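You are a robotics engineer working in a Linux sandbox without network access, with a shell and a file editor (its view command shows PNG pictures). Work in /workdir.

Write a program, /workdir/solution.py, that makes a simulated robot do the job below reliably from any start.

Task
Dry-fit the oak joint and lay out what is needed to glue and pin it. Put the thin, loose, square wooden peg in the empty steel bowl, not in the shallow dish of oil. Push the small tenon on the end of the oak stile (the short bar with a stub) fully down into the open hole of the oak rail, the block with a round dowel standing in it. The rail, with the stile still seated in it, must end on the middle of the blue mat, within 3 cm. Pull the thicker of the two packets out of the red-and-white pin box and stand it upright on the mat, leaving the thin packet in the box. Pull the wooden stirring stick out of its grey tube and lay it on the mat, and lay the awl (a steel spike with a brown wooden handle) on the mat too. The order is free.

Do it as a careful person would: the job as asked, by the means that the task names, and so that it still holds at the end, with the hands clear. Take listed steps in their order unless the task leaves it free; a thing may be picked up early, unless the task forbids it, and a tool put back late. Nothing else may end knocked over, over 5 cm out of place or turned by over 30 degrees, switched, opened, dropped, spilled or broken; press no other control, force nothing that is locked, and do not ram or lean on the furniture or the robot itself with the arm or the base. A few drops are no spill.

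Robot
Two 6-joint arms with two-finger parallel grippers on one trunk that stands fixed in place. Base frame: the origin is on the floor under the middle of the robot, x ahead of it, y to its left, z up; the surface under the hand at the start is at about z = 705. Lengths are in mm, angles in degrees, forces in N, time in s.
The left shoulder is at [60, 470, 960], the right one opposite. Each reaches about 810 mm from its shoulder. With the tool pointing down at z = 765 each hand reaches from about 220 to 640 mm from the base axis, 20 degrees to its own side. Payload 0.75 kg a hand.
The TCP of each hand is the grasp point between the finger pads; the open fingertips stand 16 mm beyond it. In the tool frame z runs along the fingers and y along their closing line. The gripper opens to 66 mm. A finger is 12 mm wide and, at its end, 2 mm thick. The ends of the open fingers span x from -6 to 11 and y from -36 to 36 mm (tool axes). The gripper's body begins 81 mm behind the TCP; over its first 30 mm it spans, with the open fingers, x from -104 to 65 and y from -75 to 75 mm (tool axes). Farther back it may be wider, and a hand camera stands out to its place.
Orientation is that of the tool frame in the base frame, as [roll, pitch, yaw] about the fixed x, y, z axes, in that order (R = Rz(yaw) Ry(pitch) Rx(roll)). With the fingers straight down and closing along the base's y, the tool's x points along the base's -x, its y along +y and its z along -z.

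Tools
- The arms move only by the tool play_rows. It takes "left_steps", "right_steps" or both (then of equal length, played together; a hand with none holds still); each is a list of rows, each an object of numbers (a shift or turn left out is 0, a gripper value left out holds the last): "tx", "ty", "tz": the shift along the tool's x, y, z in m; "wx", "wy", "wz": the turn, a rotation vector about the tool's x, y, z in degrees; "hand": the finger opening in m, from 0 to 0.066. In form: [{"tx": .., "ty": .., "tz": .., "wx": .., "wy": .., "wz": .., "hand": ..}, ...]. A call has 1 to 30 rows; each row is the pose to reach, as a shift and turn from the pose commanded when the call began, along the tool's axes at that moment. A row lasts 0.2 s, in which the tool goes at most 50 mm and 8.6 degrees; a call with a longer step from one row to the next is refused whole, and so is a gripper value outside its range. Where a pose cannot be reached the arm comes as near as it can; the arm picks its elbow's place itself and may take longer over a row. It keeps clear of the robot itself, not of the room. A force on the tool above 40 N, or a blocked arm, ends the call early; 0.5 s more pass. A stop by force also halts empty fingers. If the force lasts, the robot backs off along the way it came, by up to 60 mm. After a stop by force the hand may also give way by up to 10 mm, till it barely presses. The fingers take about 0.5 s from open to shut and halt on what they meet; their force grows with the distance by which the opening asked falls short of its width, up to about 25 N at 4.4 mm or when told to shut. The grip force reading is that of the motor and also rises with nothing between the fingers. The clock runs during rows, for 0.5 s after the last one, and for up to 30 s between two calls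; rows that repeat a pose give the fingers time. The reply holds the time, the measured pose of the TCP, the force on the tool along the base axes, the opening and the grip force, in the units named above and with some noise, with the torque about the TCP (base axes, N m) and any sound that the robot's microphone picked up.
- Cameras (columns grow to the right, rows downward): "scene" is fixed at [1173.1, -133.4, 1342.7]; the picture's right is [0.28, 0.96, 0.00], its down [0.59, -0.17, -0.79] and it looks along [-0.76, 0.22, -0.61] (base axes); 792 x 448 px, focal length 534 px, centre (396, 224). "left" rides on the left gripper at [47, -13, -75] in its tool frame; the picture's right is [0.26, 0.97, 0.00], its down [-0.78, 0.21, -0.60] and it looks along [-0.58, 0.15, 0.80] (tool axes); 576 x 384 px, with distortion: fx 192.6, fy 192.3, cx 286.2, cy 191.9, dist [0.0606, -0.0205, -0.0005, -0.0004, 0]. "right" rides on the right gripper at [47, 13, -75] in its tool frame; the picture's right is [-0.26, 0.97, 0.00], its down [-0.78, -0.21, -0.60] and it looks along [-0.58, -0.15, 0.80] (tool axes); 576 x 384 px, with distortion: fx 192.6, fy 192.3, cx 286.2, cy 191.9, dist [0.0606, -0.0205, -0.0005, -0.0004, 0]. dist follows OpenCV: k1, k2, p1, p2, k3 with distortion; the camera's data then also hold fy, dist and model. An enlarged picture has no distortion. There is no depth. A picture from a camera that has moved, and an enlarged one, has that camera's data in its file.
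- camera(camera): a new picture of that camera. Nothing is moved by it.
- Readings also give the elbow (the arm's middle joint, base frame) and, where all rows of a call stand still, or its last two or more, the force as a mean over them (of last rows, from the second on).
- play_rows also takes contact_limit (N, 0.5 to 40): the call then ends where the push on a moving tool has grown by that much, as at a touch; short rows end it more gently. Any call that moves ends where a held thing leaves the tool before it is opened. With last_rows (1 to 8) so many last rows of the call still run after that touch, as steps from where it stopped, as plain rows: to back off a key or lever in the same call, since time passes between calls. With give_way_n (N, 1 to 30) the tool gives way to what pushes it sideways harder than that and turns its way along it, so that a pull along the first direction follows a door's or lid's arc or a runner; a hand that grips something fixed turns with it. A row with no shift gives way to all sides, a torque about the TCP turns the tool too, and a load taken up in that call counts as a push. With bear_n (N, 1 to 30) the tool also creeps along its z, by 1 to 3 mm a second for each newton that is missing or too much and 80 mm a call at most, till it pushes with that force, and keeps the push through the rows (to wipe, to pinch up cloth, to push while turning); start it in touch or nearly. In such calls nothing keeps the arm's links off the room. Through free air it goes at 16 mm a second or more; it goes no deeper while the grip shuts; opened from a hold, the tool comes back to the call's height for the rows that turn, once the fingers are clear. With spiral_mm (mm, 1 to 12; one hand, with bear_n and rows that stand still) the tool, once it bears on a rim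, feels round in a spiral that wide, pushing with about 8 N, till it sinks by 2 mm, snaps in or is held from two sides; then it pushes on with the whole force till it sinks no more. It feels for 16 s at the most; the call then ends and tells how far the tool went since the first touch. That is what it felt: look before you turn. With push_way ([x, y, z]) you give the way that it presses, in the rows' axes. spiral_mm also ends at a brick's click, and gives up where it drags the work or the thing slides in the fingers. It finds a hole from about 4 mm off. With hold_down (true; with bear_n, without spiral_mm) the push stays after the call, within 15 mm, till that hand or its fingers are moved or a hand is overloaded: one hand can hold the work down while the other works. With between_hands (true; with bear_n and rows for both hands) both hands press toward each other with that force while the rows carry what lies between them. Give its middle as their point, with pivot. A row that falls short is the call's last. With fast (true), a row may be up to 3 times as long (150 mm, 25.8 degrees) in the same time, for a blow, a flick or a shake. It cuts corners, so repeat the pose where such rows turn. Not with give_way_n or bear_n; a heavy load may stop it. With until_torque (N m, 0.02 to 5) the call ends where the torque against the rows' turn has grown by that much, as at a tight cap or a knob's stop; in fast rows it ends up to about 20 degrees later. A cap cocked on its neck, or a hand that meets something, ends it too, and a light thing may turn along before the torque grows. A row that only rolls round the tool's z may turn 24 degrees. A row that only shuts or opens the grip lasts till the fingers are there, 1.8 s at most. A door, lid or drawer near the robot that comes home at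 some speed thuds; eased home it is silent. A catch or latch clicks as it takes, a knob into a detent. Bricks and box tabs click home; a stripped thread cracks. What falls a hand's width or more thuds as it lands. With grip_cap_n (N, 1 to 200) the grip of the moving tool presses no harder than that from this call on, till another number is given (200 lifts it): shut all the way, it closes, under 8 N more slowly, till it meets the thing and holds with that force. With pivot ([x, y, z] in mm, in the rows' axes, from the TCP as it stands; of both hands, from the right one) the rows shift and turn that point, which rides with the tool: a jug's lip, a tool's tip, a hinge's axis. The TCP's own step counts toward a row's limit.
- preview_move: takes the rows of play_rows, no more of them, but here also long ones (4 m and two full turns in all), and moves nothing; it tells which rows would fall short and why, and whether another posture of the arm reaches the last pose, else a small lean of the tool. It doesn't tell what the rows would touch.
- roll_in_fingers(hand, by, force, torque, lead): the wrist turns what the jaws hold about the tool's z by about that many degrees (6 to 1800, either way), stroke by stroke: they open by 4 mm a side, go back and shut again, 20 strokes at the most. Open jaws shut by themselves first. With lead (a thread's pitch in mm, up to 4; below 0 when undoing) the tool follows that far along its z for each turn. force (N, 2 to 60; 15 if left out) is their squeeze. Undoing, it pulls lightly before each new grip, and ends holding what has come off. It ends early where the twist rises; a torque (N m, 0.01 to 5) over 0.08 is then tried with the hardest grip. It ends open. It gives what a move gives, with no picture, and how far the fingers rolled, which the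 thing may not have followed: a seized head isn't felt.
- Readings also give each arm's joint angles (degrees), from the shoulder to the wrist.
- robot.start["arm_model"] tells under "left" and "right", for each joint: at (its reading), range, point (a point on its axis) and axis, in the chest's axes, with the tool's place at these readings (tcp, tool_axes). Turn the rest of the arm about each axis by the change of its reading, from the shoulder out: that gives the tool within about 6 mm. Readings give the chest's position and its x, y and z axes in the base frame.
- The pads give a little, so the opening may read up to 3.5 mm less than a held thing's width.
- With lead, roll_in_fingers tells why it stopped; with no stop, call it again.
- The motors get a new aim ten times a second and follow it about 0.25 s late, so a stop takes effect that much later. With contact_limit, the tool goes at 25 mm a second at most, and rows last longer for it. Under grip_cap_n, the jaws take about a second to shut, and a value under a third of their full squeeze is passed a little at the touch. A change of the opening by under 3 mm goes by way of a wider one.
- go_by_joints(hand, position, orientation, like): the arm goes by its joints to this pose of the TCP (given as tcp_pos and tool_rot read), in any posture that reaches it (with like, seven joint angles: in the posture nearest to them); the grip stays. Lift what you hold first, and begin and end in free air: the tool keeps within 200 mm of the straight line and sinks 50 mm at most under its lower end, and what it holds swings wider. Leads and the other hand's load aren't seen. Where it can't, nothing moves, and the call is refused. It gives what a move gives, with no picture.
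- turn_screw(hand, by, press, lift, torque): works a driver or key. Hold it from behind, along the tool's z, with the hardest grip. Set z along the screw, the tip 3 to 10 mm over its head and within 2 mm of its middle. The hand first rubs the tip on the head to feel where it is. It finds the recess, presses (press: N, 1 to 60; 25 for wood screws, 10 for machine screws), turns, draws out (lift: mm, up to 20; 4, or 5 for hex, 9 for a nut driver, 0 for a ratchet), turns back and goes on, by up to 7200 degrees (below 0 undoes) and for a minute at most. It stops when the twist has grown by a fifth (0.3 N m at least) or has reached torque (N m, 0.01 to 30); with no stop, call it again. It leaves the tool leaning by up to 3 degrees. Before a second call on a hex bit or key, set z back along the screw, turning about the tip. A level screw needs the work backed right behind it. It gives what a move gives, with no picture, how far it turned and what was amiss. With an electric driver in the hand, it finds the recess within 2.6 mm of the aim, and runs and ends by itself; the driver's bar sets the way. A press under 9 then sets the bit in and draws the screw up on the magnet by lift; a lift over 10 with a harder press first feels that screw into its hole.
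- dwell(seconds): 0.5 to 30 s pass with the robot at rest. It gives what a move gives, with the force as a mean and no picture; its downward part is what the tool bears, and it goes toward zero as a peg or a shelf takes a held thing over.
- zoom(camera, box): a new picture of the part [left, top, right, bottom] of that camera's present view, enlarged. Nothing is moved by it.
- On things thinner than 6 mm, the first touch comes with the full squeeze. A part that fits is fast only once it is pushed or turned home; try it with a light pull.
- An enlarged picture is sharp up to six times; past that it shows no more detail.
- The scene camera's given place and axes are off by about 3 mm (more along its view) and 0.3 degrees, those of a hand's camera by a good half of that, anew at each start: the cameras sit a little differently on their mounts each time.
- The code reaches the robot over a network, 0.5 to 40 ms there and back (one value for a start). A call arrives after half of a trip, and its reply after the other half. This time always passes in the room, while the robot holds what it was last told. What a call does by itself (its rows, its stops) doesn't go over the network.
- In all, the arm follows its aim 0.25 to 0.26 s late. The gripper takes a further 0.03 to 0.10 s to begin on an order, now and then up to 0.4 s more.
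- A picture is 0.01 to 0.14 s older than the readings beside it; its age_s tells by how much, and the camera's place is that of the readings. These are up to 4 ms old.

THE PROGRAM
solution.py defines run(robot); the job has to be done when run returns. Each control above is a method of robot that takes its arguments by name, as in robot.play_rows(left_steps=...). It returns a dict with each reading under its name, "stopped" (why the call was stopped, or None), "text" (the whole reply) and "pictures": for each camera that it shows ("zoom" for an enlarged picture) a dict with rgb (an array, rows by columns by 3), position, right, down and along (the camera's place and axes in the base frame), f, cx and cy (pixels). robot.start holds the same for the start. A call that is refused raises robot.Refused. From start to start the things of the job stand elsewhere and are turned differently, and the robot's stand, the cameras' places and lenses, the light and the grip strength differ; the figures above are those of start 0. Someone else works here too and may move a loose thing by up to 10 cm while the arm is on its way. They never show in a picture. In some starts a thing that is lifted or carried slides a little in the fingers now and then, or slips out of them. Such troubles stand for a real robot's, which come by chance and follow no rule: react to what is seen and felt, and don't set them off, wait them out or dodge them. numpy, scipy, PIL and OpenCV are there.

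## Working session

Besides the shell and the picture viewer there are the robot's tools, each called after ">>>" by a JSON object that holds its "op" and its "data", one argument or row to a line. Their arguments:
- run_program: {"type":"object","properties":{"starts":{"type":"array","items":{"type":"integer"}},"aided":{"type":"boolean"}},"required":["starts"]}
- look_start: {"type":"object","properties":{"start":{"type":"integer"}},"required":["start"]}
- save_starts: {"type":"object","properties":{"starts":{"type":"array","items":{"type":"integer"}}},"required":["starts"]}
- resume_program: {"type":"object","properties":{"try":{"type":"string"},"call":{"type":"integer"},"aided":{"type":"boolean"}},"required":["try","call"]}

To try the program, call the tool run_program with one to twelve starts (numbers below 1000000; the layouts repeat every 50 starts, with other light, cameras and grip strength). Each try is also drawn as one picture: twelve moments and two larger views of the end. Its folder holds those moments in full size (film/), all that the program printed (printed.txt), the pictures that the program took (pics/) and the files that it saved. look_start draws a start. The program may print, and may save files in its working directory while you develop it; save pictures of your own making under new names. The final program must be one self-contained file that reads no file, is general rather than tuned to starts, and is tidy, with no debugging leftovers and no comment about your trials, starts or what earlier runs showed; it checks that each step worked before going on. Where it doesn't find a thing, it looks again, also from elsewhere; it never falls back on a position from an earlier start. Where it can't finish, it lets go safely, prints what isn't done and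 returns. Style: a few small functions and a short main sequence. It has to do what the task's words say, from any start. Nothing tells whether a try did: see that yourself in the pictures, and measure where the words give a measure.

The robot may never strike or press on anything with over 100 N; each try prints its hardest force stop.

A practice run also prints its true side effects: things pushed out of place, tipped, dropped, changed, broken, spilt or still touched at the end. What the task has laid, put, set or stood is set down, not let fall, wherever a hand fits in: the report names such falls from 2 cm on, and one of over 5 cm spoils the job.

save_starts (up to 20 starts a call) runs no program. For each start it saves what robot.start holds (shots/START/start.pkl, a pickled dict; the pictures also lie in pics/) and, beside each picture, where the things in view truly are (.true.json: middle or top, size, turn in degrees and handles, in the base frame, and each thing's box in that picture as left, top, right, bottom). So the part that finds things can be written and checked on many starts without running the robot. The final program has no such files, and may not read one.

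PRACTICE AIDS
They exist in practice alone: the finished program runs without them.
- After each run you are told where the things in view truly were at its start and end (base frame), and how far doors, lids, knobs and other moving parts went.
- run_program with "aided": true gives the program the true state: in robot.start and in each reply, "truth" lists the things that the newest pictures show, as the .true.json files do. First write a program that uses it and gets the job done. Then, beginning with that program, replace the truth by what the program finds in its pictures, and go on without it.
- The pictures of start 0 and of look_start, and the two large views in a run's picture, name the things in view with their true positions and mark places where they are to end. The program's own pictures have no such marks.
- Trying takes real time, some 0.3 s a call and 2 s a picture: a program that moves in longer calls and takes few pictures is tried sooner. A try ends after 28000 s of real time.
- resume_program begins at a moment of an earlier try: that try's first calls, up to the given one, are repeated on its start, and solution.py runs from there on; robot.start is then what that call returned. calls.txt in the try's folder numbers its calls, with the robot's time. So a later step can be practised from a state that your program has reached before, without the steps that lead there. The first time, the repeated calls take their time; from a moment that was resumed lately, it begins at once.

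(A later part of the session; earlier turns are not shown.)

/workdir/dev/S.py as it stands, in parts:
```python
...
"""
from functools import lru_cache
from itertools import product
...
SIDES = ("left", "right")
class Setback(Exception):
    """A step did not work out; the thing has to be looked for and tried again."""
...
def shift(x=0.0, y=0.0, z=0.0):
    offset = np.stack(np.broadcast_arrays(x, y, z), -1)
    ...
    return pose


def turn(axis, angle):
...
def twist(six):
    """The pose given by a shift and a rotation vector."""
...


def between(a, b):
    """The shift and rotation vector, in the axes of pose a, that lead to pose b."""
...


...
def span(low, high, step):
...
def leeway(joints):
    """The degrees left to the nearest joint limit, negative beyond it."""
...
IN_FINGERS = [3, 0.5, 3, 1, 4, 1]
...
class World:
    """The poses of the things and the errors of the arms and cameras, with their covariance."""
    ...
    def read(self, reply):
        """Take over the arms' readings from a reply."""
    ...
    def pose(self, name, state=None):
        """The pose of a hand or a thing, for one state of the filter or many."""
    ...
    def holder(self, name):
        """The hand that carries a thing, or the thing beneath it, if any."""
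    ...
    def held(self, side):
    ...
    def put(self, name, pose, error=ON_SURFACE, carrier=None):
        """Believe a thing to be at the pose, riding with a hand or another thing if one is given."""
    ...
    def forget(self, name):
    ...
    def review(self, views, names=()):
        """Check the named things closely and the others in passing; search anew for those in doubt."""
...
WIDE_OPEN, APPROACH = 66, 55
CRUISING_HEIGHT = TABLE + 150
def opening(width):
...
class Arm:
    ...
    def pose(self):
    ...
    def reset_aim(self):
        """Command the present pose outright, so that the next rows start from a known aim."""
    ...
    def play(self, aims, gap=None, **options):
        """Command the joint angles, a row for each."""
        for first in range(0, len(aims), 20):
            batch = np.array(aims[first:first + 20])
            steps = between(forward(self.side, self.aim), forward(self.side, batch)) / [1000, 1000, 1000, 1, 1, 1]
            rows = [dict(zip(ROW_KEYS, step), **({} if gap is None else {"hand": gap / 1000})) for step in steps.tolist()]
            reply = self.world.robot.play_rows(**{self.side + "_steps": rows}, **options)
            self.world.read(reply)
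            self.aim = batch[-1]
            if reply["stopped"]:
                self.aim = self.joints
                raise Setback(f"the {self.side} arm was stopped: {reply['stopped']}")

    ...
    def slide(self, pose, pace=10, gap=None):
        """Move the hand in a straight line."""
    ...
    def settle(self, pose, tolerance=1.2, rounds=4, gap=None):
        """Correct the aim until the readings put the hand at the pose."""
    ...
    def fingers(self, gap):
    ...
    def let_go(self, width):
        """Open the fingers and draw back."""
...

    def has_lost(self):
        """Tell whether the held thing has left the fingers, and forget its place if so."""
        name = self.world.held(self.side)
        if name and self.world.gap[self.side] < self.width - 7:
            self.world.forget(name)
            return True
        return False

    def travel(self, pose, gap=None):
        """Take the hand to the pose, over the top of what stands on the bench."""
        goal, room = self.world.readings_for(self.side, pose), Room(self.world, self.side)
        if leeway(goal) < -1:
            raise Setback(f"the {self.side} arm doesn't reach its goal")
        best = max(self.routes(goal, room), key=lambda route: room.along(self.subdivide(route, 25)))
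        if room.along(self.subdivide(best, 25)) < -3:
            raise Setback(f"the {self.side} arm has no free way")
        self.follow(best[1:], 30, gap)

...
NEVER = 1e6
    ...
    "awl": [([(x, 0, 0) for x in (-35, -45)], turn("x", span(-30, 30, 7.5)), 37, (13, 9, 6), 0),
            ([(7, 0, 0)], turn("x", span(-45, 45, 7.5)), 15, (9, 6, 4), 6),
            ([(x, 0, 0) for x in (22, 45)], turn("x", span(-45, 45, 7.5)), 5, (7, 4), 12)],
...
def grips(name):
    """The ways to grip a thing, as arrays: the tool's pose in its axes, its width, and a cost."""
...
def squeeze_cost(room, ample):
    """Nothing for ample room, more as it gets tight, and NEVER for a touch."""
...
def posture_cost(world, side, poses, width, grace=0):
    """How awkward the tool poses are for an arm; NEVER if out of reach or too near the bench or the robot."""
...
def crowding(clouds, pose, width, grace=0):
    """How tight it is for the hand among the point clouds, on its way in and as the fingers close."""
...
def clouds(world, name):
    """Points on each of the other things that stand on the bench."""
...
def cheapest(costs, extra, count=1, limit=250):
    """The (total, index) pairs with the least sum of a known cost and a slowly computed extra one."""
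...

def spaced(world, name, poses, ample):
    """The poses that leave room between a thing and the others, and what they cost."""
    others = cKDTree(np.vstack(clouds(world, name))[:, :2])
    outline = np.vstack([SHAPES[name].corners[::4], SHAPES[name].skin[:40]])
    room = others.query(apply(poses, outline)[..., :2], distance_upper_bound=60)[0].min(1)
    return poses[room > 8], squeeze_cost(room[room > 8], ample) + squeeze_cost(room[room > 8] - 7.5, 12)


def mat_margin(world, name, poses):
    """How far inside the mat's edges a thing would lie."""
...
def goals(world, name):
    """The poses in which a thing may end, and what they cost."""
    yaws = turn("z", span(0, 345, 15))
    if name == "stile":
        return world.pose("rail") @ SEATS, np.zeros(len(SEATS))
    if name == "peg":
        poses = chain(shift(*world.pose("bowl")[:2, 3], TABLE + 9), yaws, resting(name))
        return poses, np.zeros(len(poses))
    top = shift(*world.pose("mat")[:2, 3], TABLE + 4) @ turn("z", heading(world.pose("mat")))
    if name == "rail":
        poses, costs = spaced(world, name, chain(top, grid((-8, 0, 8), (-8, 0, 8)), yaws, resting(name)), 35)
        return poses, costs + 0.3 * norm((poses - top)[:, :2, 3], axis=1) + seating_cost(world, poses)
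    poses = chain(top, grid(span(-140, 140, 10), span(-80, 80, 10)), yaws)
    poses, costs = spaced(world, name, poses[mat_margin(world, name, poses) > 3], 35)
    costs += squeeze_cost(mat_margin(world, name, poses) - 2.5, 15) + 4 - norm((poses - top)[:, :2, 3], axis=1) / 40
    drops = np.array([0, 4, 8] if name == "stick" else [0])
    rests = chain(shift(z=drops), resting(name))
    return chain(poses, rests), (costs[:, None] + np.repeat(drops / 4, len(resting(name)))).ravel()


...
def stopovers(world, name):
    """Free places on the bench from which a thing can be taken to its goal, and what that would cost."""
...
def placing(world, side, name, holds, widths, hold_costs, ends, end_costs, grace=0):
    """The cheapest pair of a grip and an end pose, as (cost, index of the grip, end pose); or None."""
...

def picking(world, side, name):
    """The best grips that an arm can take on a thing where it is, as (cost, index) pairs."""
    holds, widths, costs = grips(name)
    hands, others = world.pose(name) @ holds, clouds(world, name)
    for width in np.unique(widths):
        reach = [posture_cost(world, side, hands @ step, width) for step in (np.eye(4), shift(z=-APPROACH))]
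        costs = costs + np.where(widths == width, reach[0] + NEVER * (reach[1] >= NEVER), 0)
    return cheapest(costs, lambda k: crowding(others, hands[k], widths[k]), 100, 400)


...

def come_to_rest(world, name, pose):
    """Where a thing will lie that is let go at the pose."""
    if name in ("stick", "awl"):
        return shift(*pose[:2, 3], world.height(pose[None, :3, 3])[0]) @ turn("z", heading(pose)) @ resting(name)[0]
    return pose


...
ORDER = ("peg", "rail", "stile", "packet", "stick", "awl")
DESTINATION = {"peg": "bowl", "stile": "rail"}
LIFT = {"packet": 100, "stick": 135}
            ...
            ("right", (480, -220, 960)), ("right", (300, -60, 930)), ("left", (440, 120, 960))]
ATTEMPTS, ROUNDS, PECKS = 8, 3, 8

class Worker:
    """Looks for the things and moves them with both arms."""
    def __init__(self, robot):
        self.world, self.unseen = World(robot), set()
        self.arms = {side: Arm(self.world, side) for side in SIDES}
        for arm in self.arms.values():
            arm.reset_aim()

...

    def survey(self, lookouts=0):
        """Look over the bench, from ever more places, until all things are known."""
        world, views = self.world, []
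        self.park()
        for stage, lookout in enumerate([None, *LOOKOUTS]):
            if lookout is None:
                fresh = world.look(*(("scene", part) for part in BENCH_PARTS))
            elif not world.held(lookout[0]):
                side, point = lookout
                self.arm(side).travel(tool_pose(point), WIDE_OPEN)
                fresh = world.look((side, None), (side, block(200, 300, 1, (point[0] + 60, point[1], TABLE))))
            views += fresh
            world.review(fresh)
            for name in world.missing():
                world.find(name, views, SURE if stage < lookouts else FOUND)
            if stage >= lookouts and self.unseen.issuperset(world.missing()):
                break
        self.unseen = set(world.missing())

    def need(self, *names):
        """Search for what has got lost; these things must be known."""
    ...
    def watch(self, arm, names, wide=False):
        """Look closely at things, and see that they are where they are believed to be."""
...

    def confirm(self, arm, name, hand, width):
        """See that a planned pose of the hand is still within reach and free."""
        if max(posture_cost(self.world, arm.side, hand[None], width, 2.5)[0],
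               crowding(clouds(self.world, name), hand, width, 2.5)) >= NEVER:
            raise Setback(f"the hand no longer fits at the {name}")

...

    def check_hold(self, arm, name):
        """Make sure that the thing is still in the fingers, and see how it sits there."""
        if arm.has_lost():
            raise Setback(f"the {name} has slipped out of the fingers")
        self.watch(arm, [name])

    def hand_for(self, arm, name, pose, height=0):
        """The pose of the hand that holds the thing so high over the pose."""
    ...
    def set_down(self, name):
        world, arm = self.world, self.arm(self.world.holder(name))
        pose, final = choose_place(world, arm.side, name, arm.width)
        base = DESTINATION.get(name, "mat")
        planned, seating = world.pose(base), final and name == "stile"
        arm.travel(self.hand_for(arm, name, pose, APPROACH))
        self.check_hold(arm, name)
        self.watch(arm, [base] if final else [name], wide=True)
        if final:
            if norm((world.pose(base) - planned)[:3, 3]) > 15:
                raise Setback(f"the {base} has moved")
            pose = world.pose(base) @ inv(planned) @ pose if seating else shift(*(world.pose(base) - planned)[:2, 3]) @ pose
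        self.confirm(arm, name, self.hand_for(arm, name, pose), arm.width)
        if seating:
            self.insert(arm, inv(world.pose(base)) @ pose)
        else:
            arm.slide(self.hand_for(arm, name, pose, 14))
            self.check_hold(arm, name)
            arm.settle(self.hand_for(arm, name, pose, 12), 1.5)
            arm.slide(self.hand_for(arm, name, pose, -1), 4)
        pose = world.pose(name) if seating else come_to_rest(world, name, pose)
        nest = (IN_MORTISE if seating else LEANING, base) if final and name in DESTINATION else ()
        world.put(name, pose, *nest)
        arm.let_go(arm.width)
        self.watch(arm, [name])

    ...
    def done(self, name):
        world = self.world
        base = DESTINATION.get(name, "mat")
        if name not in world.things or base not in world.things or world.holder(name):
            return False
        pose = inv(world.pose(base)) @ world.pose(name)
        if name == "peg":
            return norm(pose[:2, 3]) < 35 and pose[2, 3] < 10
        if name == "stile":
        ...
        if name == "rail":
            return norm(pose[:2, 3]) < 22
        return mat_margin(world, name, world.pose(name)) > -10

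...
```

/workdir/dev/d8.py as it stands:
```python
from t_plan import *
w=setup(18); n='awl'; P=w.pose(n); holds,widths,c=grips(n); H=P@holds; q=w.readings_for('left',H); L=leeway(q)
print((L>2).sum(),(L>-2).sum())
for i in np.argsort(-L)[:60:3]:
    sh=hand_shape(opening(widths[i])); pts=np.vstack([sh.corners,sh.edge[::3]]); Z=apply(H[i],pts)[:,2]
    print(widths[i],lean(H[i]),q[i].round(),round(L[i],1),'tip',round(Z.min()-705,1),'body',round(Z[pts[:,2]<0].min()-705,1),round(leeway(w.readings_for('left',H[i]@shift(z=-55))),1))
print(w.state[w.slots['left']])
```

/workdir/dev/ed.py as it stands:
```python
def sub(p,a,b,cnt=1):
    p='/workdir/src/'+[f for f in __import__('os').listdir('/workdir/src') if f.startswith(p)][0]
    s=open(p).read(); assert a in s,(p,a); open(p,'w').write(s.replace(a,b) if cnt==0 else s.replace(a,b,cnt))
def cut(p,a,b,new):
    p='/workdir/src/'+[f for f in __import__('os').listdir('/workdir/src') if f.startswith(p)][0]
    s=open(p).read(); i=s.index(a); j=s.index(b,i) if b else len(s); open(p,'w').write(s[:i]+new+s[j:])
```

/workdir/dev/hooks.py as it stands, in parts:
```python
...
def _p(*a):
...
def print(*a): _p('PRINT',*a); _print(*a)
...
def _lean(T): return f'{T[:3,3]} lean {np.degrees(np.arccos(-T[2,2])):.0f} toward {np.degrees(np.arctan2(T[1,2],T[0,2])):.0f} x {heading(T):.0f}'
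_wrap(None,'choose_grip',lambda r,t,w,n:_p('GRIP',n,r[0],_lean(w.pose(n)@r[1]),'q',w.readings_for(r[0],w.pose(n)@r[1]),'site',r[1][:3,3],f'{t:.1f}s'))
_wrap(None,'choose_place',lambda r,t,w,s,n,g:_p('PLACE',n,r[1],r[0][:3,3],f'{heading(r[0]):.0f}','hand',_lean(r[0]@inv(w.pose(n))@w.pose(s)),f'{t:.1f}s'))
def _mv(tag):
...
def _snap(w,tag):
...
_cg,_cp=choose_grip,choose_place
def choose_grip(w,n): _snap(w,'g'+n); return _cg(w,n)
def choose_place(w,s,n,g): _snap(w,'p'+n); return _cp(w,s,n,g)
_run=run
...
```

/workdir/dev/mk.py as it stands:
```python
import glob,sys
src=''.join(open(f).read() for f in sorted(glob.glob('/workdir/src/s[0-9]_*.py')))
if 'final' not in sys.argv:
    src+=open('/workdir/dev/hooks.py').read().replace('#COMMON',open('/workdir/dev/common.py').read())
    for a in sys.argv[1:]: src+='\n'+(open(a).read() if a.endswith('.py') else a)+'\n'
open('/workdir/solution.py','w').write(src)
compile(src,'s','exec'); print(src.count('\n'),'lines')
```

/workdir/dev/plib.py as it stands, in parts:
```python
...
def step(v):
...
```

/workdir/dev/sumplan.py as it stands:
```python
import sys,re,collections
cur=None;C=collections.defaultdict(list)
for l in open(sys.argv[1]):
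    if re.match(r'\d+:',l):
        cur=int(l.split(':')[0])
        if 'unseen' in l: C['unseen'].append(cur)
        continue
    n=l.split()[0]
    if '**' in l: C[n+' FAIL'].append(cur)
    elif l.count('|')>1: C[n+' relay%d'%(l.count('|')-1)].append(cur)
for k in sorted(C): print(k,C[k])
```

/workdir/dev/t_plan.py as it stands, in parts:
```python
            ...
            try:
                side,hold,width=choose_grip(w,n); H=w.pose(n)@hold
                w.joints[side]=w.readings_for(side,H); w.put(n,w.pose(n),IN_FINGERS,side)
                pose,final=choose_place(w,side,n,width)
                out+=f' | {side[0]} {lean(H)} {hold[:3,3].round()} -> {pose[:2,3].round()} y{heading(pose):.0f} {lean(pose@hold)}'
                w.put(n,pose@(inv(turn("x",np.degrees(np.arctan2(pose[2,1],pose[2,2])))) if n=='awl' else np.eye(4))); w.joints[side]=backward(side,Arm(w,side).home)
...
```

```bash
cd /workdir/dev; export OMP_NUM_THREADS=1 OPENBLAS_NUM_THREADS=1; python3 - <<'E'
from ed import *
sub('s5','''([(7, 0, 0)], turn("x", span(-45, 45, 7.5)), 15''','''([(7, 0, 0)], turn("x", span(-48, 48, 8)), 15''')
cut('s5','''def picking(''','''def come_to_rest(''','''def picking(world, side, name, grace=0, whim=0):
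    """The best grips that an arm can take on a thing where it is, as (cost, index) pairs."""
    holds, widths, costs = grips(name)
    hands, others = world.pose(name) @ holds, clouds(world, name)
    for width in np.unique(widths):
        reach = [posture_cost(world, side, hands @ step, width, grace) for step in (np.eye(4), shift(z=-APPROACH))]
        costs = costs + np.where(widths == width, reach[0] + NEVER * (reach[1] >= NEVER), 0)
    return cheapest(shuffled(costs, whim), lambda k: crowding(others, hands[k], widths[k], grace), 100, 500)


def choose_grip(world, name, whim=0):
    """The arm, the grip, the thing's width there and the grace needed, to take it to its goal or a stopover."""
    holds, widths, _ = grips(name)
    for grace in (0, 2.5):
        picks = {side: picking(world, side, name, grace, whim) for side in SIDES}
        for targets in (goals, stopovers):
            ends, plans = targets(world, name), []
            for side in (side for side in SIDES if picks[side]):
                costs, chosen = (np.array(column) for column in zip(*picks[side]))
                plan = placing(world, side, name, holds[chosen], widths[chosen], costs, *ends, grace)
                plans += [(plan[0], side, chosen[plan[1]])] if plan else []
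            if plans:
                _, side, index = min(plans)
                return side, holds[index], widths[index], grace
    raise Setback(f"no arm can take the {name}")


def choose_place(world, side, name, width, whim=0):
    """Where to set down the held thing, whether that is its goal, and the grace needed."""
    hold = inv(world.pose(name)) @ world.pose(side)
    for grace, targets in product((1, 3), (goals, stopovers)):
        ends, costs = targets(world, name)
        plan = placing(world, side, name, hold[None], [width], 0, ends, shuffled(costs, whim), grace)
        if plan:
            return plan[2], targets is goals, grace
    raise Setback(f"there is no place to set down the {name}")


def choose_spare_place(world, side, name, width):
    """A pose of the hand that lays the held thing on the bench, if need be swivelling it in the fingers."""
    swivels = span(-60, 60, 10)
    holds = inv(world.pose(name)) @ world.pose(side) @ shift(4, 0, 10) @ turn("y", swivels) @ shift(-4, 0, -10)
    plan = placing(world, side, name, holds, [width] * len(holds), abs(swivels), *stopovers(world, name), 3)
    if not plan:
        raise Setback(f"there is no place to put the {name} aside")
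    return plan[2] @ holds[plan[1]]


''')
sub('s5','''def spaced(''','''def shuffled(costs, whim):
    """The costs with some chance in them once whim is above zero, so that a second try differs from the first."""
    return costs + np.random.default_rng(whim).random(len(costs)) * 3 * min(whim, 3)


def spaced(''')
sub('s5','''    poses, costs = spaced(world, name, poses[mat_margin(world, name, poses) > 3], 35)
    costs += squeeze_cost(mat_margin(world, name, poses) - 2.5, 15)''','''    poses, costs = spaced(world, name, poses[mat_margin(world, name, poses) > (-3 if name == "stick" else 4)], 35)
    costs += 2 * squeeze_cost(mat_margin(world, name, poses) + 4, 20)''')
sub('s4','''            if reply["stopped"]:
                self.aim = self.joints
''','''            if reply["stopped"]:
                self.reset_aim()
''')
sub('s4','''    def has_lost(self):''','''    def back_off(self):
        """Get clear of the things after a setback: upward with a load, else along the fingers."""
        self.has_lost()
        if self.pose[2, 3] < CRUISING_HEIGHT:
            self.slide(shift(z=40) @ self.pose if self.world.held(self.side) else self.pose @ shift(z=-40))

    def has_lost(self):''')
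cut('s6','''    def confirm(''','''    def check_hold(''','''    def confirm(self, arm, name, hand, width, grace):
        """See that a planned pose of the hand is still within reach and free."""
        if max(posture_cost(self.world, arm.side, hand[None], width, grace + 2.5)[0],
               crowding(clouds(self.world, name), hand, width, grace + 2.5)) >= NEVER:
            raise Setback(f"the hand no longer fits at the {name}")

    def pick_up(self, name):
        world = self.world
        side, hold, width, grace = choose_grip(world, name, self.setbacks[name])
        arm, planned = self.arm(side), world.pose(name) @ hold

        def aim(wide):
            self.watch(arm, [name], wide)
            if norm(between(planned, world.pose(name) @ hold) * [1, 1, 1, 2, 2, 2]) > 25:
                raise Setback(f"the {name} has moved")
            self.confirm(arm, name, world.pose(name) @ hold, width, grace)
            return world.pose(name) @ hold

        arm.travel(planned @ shift(z=-APPROACH), WIDE_OPEN)
        arm.slide(aim(True) @ shift(z=-28))
        hand = aim(False)
        arm.settle(hand @ shift(z=-28), gap=opening(width))
        arm.slide(hand, 5, opening(width))
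        arm.settle(hand, 1.5, 2)
        if not width - min(width / 2, 7) < arm.fingers(0) < width + 2:
            arm.let_go(width)
            raise Setback(f"the fingers missed the {name}")
        world.put(name, arm.pose @ twist(between(arm.pose, hand) * [1, 0, 1, 0, 1, 0]) @ inv(hold), IN_FINGERS, side)
        arm.width, axis = width, world.pose(name)[:3, 0]
        way = axis * np.sign(axis[2]) if abs(axis[2]) > 0.9 else np.array([0, 0, 1])
        arm.slide(shift(*way * LIFT.get(name, 50)) @ arm.pose)
        self.check_hold(arm, name)

''')
sub('s4','self.world.gap[self.side] < self.width - 7:','self.world.gap[self.side] < self.width - min(self.width / 2, 7):')
sub('s6','''        pose, final = choose_place(world, arm.side, name, arm.width)''','''        pose, final, grace = choose_place(world, arm.side, name, arm.width, self.setbacks[name])''')
sub('s6','''self.hand_for(arm, name, pose), arm.width)''','''self.hand_for(arm, name, pose), arm.width, grace)''')
sub('s6','''        self.world, self.unseen = World(robot), set()
''','''        self.world, self.unseen, self.setbacks = World(robot), set(), dict.fromkeys(ORDER, 0)
        self.mishaps = Setback, robot.Refused
''')
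sub('s6','''    def survey(self, lookouts=0):
        """Look over the bench, from ever more places, until all things are known."""''','''    def survey(self, lookouts=0, names=()):
        """Look over the bench, from ever more places, until all things are known; check the named ones closely."""''')
sub('s6','''            world.review(fresh)
''','''            world.review(fresh, names)
''')
sub('s6','ATTEMPTS, ROUNDS, PECKS = 8, 3, 8','ATTEMPTS, ROUNDS, PECKS = 5, 4, 8')
cut('s6','''        return mat_margin(world''',None,'''        return mat_margin(world, name, world.pose(name)) > -12

    def undone(self):
        return [name for name in ORDER if not self.done(name)]

    def put_aside(self, arm):
        """Lay what the hand holds on a free part of the bench."""
        name = self.world.held(arm.side)
        if name:
            hand = choose_spare_place(self.world, arm.side, name, arm.width)
            self.arm(arm.side).travel(shift(z=LIFT.get(name, APPROACH)) @ hand)
            arm.slide(hand, 5)
            self.world.forget(name)
            arm.let_go(arm.width)

    def attempt(self, step, *arguments):
        """Tell whether a step went through; if not, get the hands clear."""
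        try:
            step(*arguments)
            return True
        except self.mishaps as reason:
            print(reason)
        for arm in self.arms.values():
            with suppress(*self.mishaps):
                arm.back_off()
        return False

    def move(self, name):
        """Take a thing one step toward its goal."""
        self.need(name, DESTINATION.get(name, "mat"))
        if not self.done(name):
            if not self.world.holder(name):
                self.pick_up(name)
            self.set_down(name)

    def bring(self, name):
        """Take a thing to its goal, trying again after each setback, and end with empty hands."""
        for _ in range(ATTEMPTS):
            if not self.done(name):
                self.setbacks[name] += not self.attempt(self.move, name)
        for arm in self.arms.values():
            any(self.attempt(self.put_aside, arm) for _ in range(ATTEMPTS))


def run(robot):
    worker = Worker(robot)
    worker.attempt(worker.survey, 2)
    for _ in range(ROUNDS):
        for name in ORDER:
            worker.bring(name)
        if worker.attempt(worker.survey, 0, ORDER) and not worker.undone():
            break
    worker.attempt(worker.park)
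    if worker.undone():
        print("Not done:", ", ".join(worker.undone()))
''')
sub('s1','from functools','from contextlib import suppress\nfrom functools')
s=open('hooks.py').read()
s=s.replace("lambda r,t,w,n:_p('GRIP',n,r[0],","lambda r,t,w,n,k:_p('GRIP',n,r[0],'w',r[2],'grace',r[3],").replace("lambda r,t,w,s,n,g:_p('PLACE',n,r[1],","lambda r,t,w,s,n,g,k:_p('PLACE',n,r[1],r[2],").replace("def choose_grip(w,n): _snap(w,'g'+n); return _cg(w,n)","def choose_grip(w,n,k): _snap(w,'g'+n); return _cg(w,n,k)").replace("def choose_place(w,s,n,g): _snap(w,'p'+n); return _cp(w,s,n,g)","def choose_place(w,s,n,g,k): _snap(w,'p'+n); return _cp(w,s,n,g,k)")
open('hooks.py','w').write(s)
s=open('t_plan.py').read()
s=s.replace("side,hold,width=choose_grip","side,hold,width,gr=choose_grip").replace("pose,final=choose_place","pose,final,g2=choose_place").replace("out+=f' | {side[0]} ","out+=f' | {\"GRACE \" if gr or g2>1 else \"\"}{side[0]} ")
open('t_plan.py','w').write(s)
s=open('sumplan.py').read()
s=s.replace("    if '**' in l","    if 'GRACE' in l: C[n+' grace'].append(cur)\n    if '**' in l")
open('sumplan.py','w').write(s)
E
python3 -c "import tools"; (python3 t_plan.py $(seq 0 19) > /tmp/p1.txt 2>&1 &  sleep 2; python3 t_plan.py $(seq 20 39) > /tmp/p2.txt 2>&1; wait); cat /tmp/p1.txt /tmp/p2.txt > /tmp/p.txt; python3 sumplan.py /tmp/p.txt; grep -A6 "^18:" /tmp/p.txt; grep -A6 "^13:" /tmp/p.txt
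```

```text
awl FAIL [18]
awl relay1 [0, 1, 2, 3, 4, 5, 6, 7, 8, 9, 10, 11, 12, 13, 14, 15, 16, 17, 19, 20, 21, 22, 23, 24, 25, 26, 27, 28, 29, 30, 31, 32, 33, 34, 35, 36, 37, 38, 39]
peg relay1 [10, 16, 21, 32, 33, 35]
stick relay1 [0, 1, 2, 3, 4, 5, 6, 7, 8, 9, 10, 11, 12, 13, 14, 15, 16, 17, 18, 19, 20, 21, 22, 23, 24, 25, 26, 27, 28, 29, 30, 31, 32, 33, 34, 35, 36, 37, 38, 39]
stile relay1 [8, 15, 17, 30, 39]
18: rail x 369.0
   peg | l lean 8>4 [ 2.  0. 15.] -> [451. 170.] y-30 lean 8>-30
   rail | r lean 38>90 [2. 0. 9.] -> [ 630. -110.] y15 lean 38>15
   stile | r lean 30>0 [-12.   0.   8.] -> [ 591. -120.] y-165 lean 60>15
   packet | l lean 38>0 [-24.   0.  50.] -> [590. -10.] y-45 lean 38>-45
   stick | l lean 51>0 [-35.  -0. -17.] -> [350. -60.] y-90 lean 30>-90 | r lean 8>90 [ 53.  -0. -15.] -> [ 630. -200.] y-150 lean 8>30
   awl **no arm can take the awl** 5s
13: rail x 372.0
   peg | r lean 23>4 [-3.  0. 17.] -> [346. 104.] y60 lean 23>60
   rail | r lean 15>90 [4. 0. 8.] -> [ 580. -160.] y60 lean 15>60
   stile | r lean 23>0 [-11.   0.   8.] -> [ 560. -195.] y150 lean 68>-30
   packet | l lean 38>0 [-24.   0.  50.] -> [530. -60.] y-75 lean 38>-75
   stick | l lean 51>0 [-35.  -0. -17.] -> [ 350. -120.] y-60 lean 30>-60 | r lean 8>120 [ 73.  -0. -15.] -> [ 610. -220.] y-120 lean 8>60
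   awl | l lean 25>-67 [-38.  -4.  10.] -> [350. -60.] y60 lean 25>-57 | r lean 13>93 [-42.  -1.   5.] -> [ 650. -240.] y75 lean 13>42 7s
```

```bash
cd /workdir/dev; export OMP_NUM_THREADS=1 OPENBLAS_NUM_THREADS=1; python3 d8.py | head -8; cat >> d8.py <<'E'
pk=picking(w,'left',n,2.5); print(pk)
ends,ec=stopovers(w,n)
for c,i in pk:
    C=posture_cost(w,'left',ends@holds[i],widths[i],2.5); print(i,(C<NEVER).sum())
E
python3 d8.py | tail -5
```

```text
0 22
15 lean 48>-17 [   9.   68.   52.   27.   12. -114.] 0.2 tip 0.3 body 9.7 -2.6
15 lean 48>-6 [ 12.  69.  51. -18.  13. -67.] -0.1 tip 0.3 body 11.0 -3.3
15 lean 48>-17 [ 8. 69. 51. 29. 13. 65.] -0.6 tip -1.1 body 7.5 -2.0
15 lean 48>-17 [   9.   70.   50.   25.   13. -111.] -1.2 tip -3.1 body 6.3 -2.4
15 lean 50>-26 [ 5. 70. 50. 53. 20. 39.] -1.4 tip 0.3 body 4.7 7.8
15 lean 48>-17 [ 8. 70. 50. 27. 14. 66.] -1.4 tip -3.1 body 5.4 -1.8
5 lean 45>-7 [ 12.  70.  46. -13.  19. 108.] -1.8 tip 3.3 body 16.6 2.2
15 lean 52>-35 [   4.   72.   46.   62.   28. -149.] -3.9 tip -1.1 body 0.5 1.9
5 lean 46>-17 [12. 73. 43. 11. 20. 85.] -4.1 tip -0.5 body 9.3 1.7
15 lean 52>-35 [ 3. 73. 45. 61. 29. 31.] -4.3 tip -0.3 body -0.3 8.7
[ 0.   0.   0.   0.   0.   0.   0.   0.   0.   0.1 -0.   1.2  0.   0.   0.   0.   0.   0.   0.   0.   0. ]
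[]
```

```bash
cd /workdir/dev; export OMP_NUM_THREADS=1 OPENBLAS_NUM_THREADS=1; python3 - <<'E'
from ed import *
sub('s5','''        reach = [posture_cost(world, side, hands @ step, width, grace) for step in (np.eye(4), shift(z=-APPROACH))]
        costs = costs + np.where(widths == width, reach[0] + NEVER * (reach[1] >= NEVER), 0)
''','''        no_way_in = posture_cost(world, side, hands @ shift(z=-APPROACH), width, 2.5 * grace) >= NEVER
        costs = costs + np.where(widths == width, posture_cost(world, side, hands, width, grace) + NEVER * no_way_in, 0)
''')
sub('s4','if leeway(goal) < -1:','if leeway(goal) < -5:')
E
python3 t_plan.py 18 | tail -1; python3 mk.py
```

```text
   awl | GRACE l lean 48>-6 [  9. -10.   9.] -> [350.  30.] y-90 lean 5>-50 | r lean 34>90 [-36.   0.   6.] -> [ 650. -240.] y-165 lean 34>15 9s
1494 lines
```

>>> {"op": "run_program", "data": {
  "starts": [0,2,5,18],
  "aided": true
}}

```text
start 0: the program ran to its end; ended at 568 s after 317 calls; force stops 0; side effects: none; picture: runs/012_start0/film.png
truly, at the start (base frame, mm): square oak peg middle [278.0, -131.0, 750.0], turned -86.0 degrees; steel parts dish middle [355.0, 65.0, 728.0], turned 18.0 degrees; tenoned oak stile middle [322.0, -230.0, 720.0], turned -90.0 degrees; rail mortise top [289.0, -142.0, 717.0], turned -90.0 degrees; dowelled oak rail middle [289.0, -102.0, 725.0], turned -90.0 degrees; top side of the mat top [580.0, -160.0, 709.0], turned -90.0 degrees; thick pin packet middle [578.0, 114.0, 752.0], turned -90.0 degrees; stirring stick middle [435.0, 240.0, 808.0], turned -90.0 degrees; marking awl middle [711.0, 263.0, 725.0], turned -164.0 degrees; stick holder middle [420.0, 240.0, 760.0], turned -90.0 degrees; tight dowel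 middle [289.0, -62.0, 761.0], slid to 0.0 (shut 0.0, open 20.0); thin pin packet middle [610.0, 75.0, 763.0], turned -90.0 degrees; panel pin box middle [590.0, 100.0, 742.0], turned -90.0 degrees; non-slip mat middle [580.0, -160.0, 707.0], turned -90.0 degrees
truly, at the end (base frame, mm): square oak peg middle [354.0, 65.0, 717.0], turned 147.0 degrees; steel parts dish middle [355.0, 65.0, 728.0], turned 18.0 degrees; tenoned oak stile middle [541.0, -160.0, 781.0], turned 90.0 degrees; rail mortise top [541.0, -161.0, 721.0], turned -180.0 degrees; dowelled oak rail middle [581.0, -161.0, 729.0], turned -180.0 degrees; thick pin packet middle [540.0, -61.0, 752.0], turned -135.0 degrees; stirring stick middle [435.0, 240.0, 808.0], turned -90.0 degrees; marking awl middle [562.0, -276.0, 728.0], turned -89.0 degrees; stick holder middle [420.0, 240.0, 760.0], turned -90.0 degrees
truly, parts that move: tight dowel slides from 0 (shut) to 20 (open) mm: 0 at the start, 0 to 0 on the way, 0 at the end; abrasives drawer slides from 0 (shut) to 380 (open) mm: 0 at the start, 0 to 0 on the way, 0 at the end; sander switch turns from -12 (shut) to 12 (open) degrees: -12 at the start, -12 to -12 on the way, -12 at the end; moisture meter key slides from 0 (shut) to 2 (open) mm: -0 at the start, -0 to -0 on the way, -0 at the end; tapes drawer slides from 0 (shut) to 380 (open) mm: 0 at the start, 0 to 0 on the way, 0 at the end
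the stile has moved
the hand no longer fits at the stick
no arm can take the stick
no arm can take the stick
no arm can take the stick
no arm can take the stick
no arm can take the stick
no arm can take the stick
no arm can take the stick
no arm can take the stick
no arm can take the stick
no arm can take the stick
no arm can take the stick
no arm can take the stick
no arm can take the stick
no arm can take the stick
no arm can take the stick
no arm can take the stick
no arm can take the stick
no arm can take the stick
no arm can take the stick
Not done: stick
calls 317 sim 540.7 cpu 293

start 2: the program ran to its end; ended at 832 s after 406 calls; force stops 2, the hardest at 40 N; side effects: strip box was pushed out of place; picture: runs/012_start2/film.png
truly, at the start (base frame, mm): square oak peg middle [315.0, -55.0, 750.0], turned -86.0 degrees; steel parts dish middle [458.0, 92.0, 728.0], turned 105.0 degrees; tenoned oak stile middle [372.0, -230.0, 720.0], turned -90.0 degrees; rail mortise top [326.0, -66.0, 717.0], turned -90.0 degrees; dowelled oak rail middle [326.0, -26.0, 725.0], turned -90.0 degrees; top side of the mat top [630.0, -160.0, 709.0], turned -90.0 degrees; thick pin packet middle [628.0, 114.0, 752.0], turned -90.0 degrees; stirring stick middle [485.0, 240.0, 808.0], turned -90.0 degrees; marking awl middle [704.0, 357.0, 725.0], turned 70.0 degrees; stick holder middle [470.0, 240.0, 760.0], turned -90.0 degrees; tight dowel middle [326.0, 14.0, 761.0], slid to 0.0 (shut 0.0, open 20.0); panel pin box middle [640.0, 100.0, 742.0], turned -90.0 degrees; thin pin packet middle [660.0, 75.0, 763.0], turned -90.0 degrees
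truly, at the end (base frame, mm): square oak peg middle [458.0, 90.0, 717.0], turned -134.0 degrees; steel parts dish middle [459.0, 91.0, 728.0], turned 105.0 degrees; tenoned oak stile middle [610.0, -191.0, 781.0], turned 133.0 degrees; dowelled oak rail middle [640.0, -164.0, 729.0], turned -138.0 degrees; top side of the mat top [635.0, -161.0, 709.0], turned -90.0 degrees; thick pin packet middle [605.0, -54.0, 771.0], turned -134.0 degrees; stirring stick middle [634.0, -251.0, 712.0], turned -60.0 degrees; marking awl middle [656.0, -292.0, 729.0], turned 105.0 degrees; stick holder middle [470.0, 240.0, 760.0], turned -90.0 degrees
truly, parts that move: tight dowel slides from 0 (shut) to 20 (open) mm: 0 at the start, 0 to 0 on the way, 0 at the end; abrasives drawer slides from 0 (shut) to 380 (open) mm: 0 at the start, 0 to 0 on the way, 0 at the end; marking drawer slides from 0 (shut) to 380 (open) mm: 0 at the start, 0 to 0 on the way, 0 at the end; tapes drawer slides from 0 (shut) to 380 (open) mm: 0 at the start, 0 to 0 on the way, 0 at the end; sander switch turns from -12 (shut) to 12 (open) degrees: -12 at the start, -12 to -12 on the way, -12 at the end; moisture meter key slides from 0 (shut) to 2 (open) mm: -0 at the start, -0 to -0 on the way, -0 at the end
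the right arm was stopped: stopped in row 4 (right hand): the force on the tool passed its limit at 40 N (the readings are from after the stop); the commanded pose is now the measured one
the right arm was stopped: stopped in row 2 (right hand): the force on the tool passed its limit at 40 N (the readings are from after the stop); the commanded pose is now the measured one
no arm can take the awl
no arm can take the awl
no arm can take the awl
no arm can take the awl
no arm can take the awl
calls 406 sim 832.3 cpu 448

start 5: the program ran to its end; ended at 701 s after 405 calls; force stops 3, the hardest at 40 N; side effects: none; picture: runs/012_start5/film.png
truly, at the start (base frame, mm): square oak peg middle [374.0, -171.0, 750.0], turned -86.0 degrees; steel parts dish middle [428.0, 82.0, 728.0], turned 86.0 degrees; tenoned oak stile middle [322.0, -280.0, 720.0], turned -90.0 degrees; rail mortise top [385.0, -182.0, 717.0], turned -90.0 degrees; dowelled oak rail middle [385.0, -142.0, 725.0], turned -90.0 degrees; top side of the mat top [580.0, -210.0, 709.0], turned -90.0 degrees; thick pin packet middle [578.0, 64.0, 752.0], turned -90.0 degrees; stirring stick middle [435.0, 190.0, 808.0], turned -90.0 degrees; marking awl middle [610.0, 229.0, 725.0], turned 130.0 degrees; stick holder middle [420.0, 190.0, 760.0], turned -90.0 degrees; tight dowel middle [385.0, -102.0, 761.0], slid to 0.0 (shut 0.0, open 20.0); thin pin packet middle [610.0, 25.0, 763.0], turned -90.0 degrees; panel pin box middle [590.0, 50.0, 742.0], turned -90.0 degrees; non-slip mat middle [580.0, -210.0, 707.0], turned -90.0 degrees
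truly, at the end (base frame, mm): square oak peg middle [428.0, 82.0, 717.0], turned -28.0 degrees; steel parts dish middle [429.0, 82.0, 728.0], turned 87.0 degrees; tenoned oak stile middle [558.0, -235.0, 781.0], turned 45.0 degrees; rail mortise top [557.0, -236.0, 721.0], turned -135.0 degrees; dowelled oak rail middle [586.0, -208.0, 729.0], turned -135.0 degrees; top side of the mat top [581.0, -209.0, 709.0], turned -90.0 degrees; thick pin packet middle [529.0, -109.0, 752.0], turned -150.0 degrees; stirring stick middle [581.0, -300.0, 712.0], turned -60.0 degrees; marking awl middle [605.0, -342.0, 727.0], turned 109.0 degrees; stick holder middle [420.0, 190.0, 760.0], turned -90.0 degrees
truly, parts that move: tight dowel slides from 0 (shut) to 20 (open) mm: 0 at the start, 0 to 0 on the way, 0 at the end; abrasives drawer slides from 0 (shut) to 380 (open) mm: 0 at the start, 0 to 0 on the way, 0 at the end; sander switch turns from -12 (shut) to 12 (open) degrees: -12 at the start, -12 to -12 on the way, -12 at the end; tapes drawer slides from 0 (shut) to 380 (open) mm: 0 at the start, 0 to 0 on the way, 0 at the end; moisture meter key slides from 0 (shut) to 2 (open) mm: -0 at the start, -0 to -0 on the way, -0 at the end
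the left arm was stopped: stopped in row 1 (left hand): the force on the tool passed its limit at 40 N (the readings are from after the stop); the commanded pose is now the measured one
the left arm was stopped: stopped in row 3 (left hand): the force on the tool passed its limit at 40 N (the readings are from after the stop); the commanded pose is now the measured one
the right arm was stopped: stopped in row 1 (right hand): the force on the tool passed its limit at 40 N (the readings are from after the stop); the commanded pose is now the measured one
the awl has slipped out of the fingers
calls 405 sim 700.6 cpu 332

start 18: the program ran to its end; ended at 2913 s after 1402 calls; force stops 1, the hardest at 40 N; side effects: stir stick was dropped, not set down; stirring stick was let fall 5 cm into its place; picture: runs/012_start18/film.png
truly, at the start (base frame, mm): square oak peg middle [358.0, -32.0, 750.0], turned -86.0 degrees; steel parts dish middle [451.0, 170.0, 728.0], turned -44.0 degrees; tenoned oak stile middle [372.0, -180.0, 720.0], turned -90.0 degrees; rail mortise top [369.0, -43.0, 717.0], turned -90.0 degrees; dowelled oak rail middle [369.0, -3.0, 725.0], turned -90.0 degrees; top side of the mat top [630.0, -110.0, 709.0], turned -90.0 degrees; thick pin packet middle [628.0, 164.0, 752.0], turned -90.0 degrees; stirring stick middle [485.0, 290.0, 808.0], turned -90.0 degrees; marking awl middle [766.0, 348.0, 725.0], turned 180.0 degrees; tight dowel middle [369.0, 37.0, 761.0], slid to 0.0 (shut 0.0, open 20.0); stick holder middle [470.0, 290.0, 760.0], turned -90.0 degrees; thin pin packet middle [660.0, 125.0, 763.0], turned -90.0 degrees; panel pin box middle [640.0, 150.0, 742.0], turned -90.0 degrees; non-slip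 mat middle [630.0, -110.0, 707.0], turned -90.0 degrees
truly, at the end (base frame, mm): square oak peg middle [452.0, 169.0, 717.0], turned -90.0 degrees; steel parts dish middle [452.0, 170.0, 728.0], turned -44.0 degrees; tenoned oak stile middle [431.0, -226.0, 720.0], turned 84.0 degrees; rail mortise top [642.0, -98.0, 721.0], turned -165.0 degrees; dowelled oak rail middle [680.0, -87.0, 729.0], turned -165.0 degrees; top side of the mat top [632.0, -108.0, 709.0], turned -90.0 degrees; thick pin packet middle [591.0, 3.0, 752.0], turned -120.0 degrees; stirring stick middle [346.0, 23.0, 708.0], turned -10.0 degrees; marking awl middle [766.0, 348.0, 725.0], turned 180.0 degrees; stick holder middle [470.0, 290.0, 760.0], turned -90.0 degrees
truly, parts that move: tight dowel slides from 0 (shut) to 20 (open) mm: 0 at the start, 0 to 0.1 on the way, 0.1 at the end; abrasives drawer slides from 0 (shut) to 380 (open) mm: 0 at the start, 0 to 0 on the way, 0 at the end; marking drawer slides from 0 (shut) to 380 (open) mm: 0 at the start, 0 to 0 on the way, 0 at the end; tapes drawer slides from 0 (shut) to 380 (open) mm: 0 at the start, 0 to 0 on the way, 0 at the end; sander switch turns from -12 (shut) to 12 (open) degrees: -12 at the start, -12 to -12 on the way, -12 at the end
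the right arm was stopped: stopped in row 4 (right hand): the force on the tool passed its limit at 40 N (the readings are from after the stop); the commanded pose is now the measured one
the hand no longer fits at the stile
the tenon doesn't go into the mortise
the hand no longer fits at the stick
there is no place to set down the stick
there is no place to set down the stick
there is no place to set down the stick
there is no place to set down the stick
the left arm was stopped: stopped in row 17 (left hand): the held thing left the tool; the commanded pose is now the measured one
no arm can take the awl
no arm can take the awl
no arm can take the awl
no arm can take the awl
no arm can take the awl
the fingers missed the rail
the fingers missed the rail
the fingers missed the rail
the fingers missed the rail
the fingers missed the rail
the fingers missed the stile
the fingers missed the stile
the fingers missed the stile
the fingers missed the stile
the fingers missed the stile
the fingers missed the stick
the fingers missed the stick
the fingers missed the stick
the fingers missed the stick
the fingers missed the stick
no arm can take the awl
no arm can take the awl
no arm can take the awl
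no arm can take the awl
no arm can take the awl
the fingers missed the rail
the fingers missed the rail
the fingers missed the rail
the fingers missed the rail
the fingers missed the rail
the fingers missed the stile
the fingers missed the stile
the fingers missed the stile
the fingers missed the stile
the fingers missed the stile
the fingers missed the stick
the fingers missed the stick
the fingers missed the stick
the fingers missed the stick
the fingers missed the stick
no arm can take the awl
no arm can take the awl
no arm can take the awl
no arm can take the awl
no arm can take the awl
the fingers missed the rail
the fingers missed the rail
the fingers missed the rail
the fingers missed the rail
the fingers missed the rail
the fingers missed the stile
the fingers missed the stile
the fingers missed the stile
the fingers missed the stile
the fingers missed the stile
the fingers missed the stick
the fingers missed the stick
the fingers missed the stick
the fingers missed the stick
the fingers missed the stick
no arm can take the awl
no arm can take the awl
no arm can take the awl
no arm can take the awl
no arm can take the awl
Not done: rail, stile, stick, awl
calls 1402 sim 2912.8 cpu 711
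```

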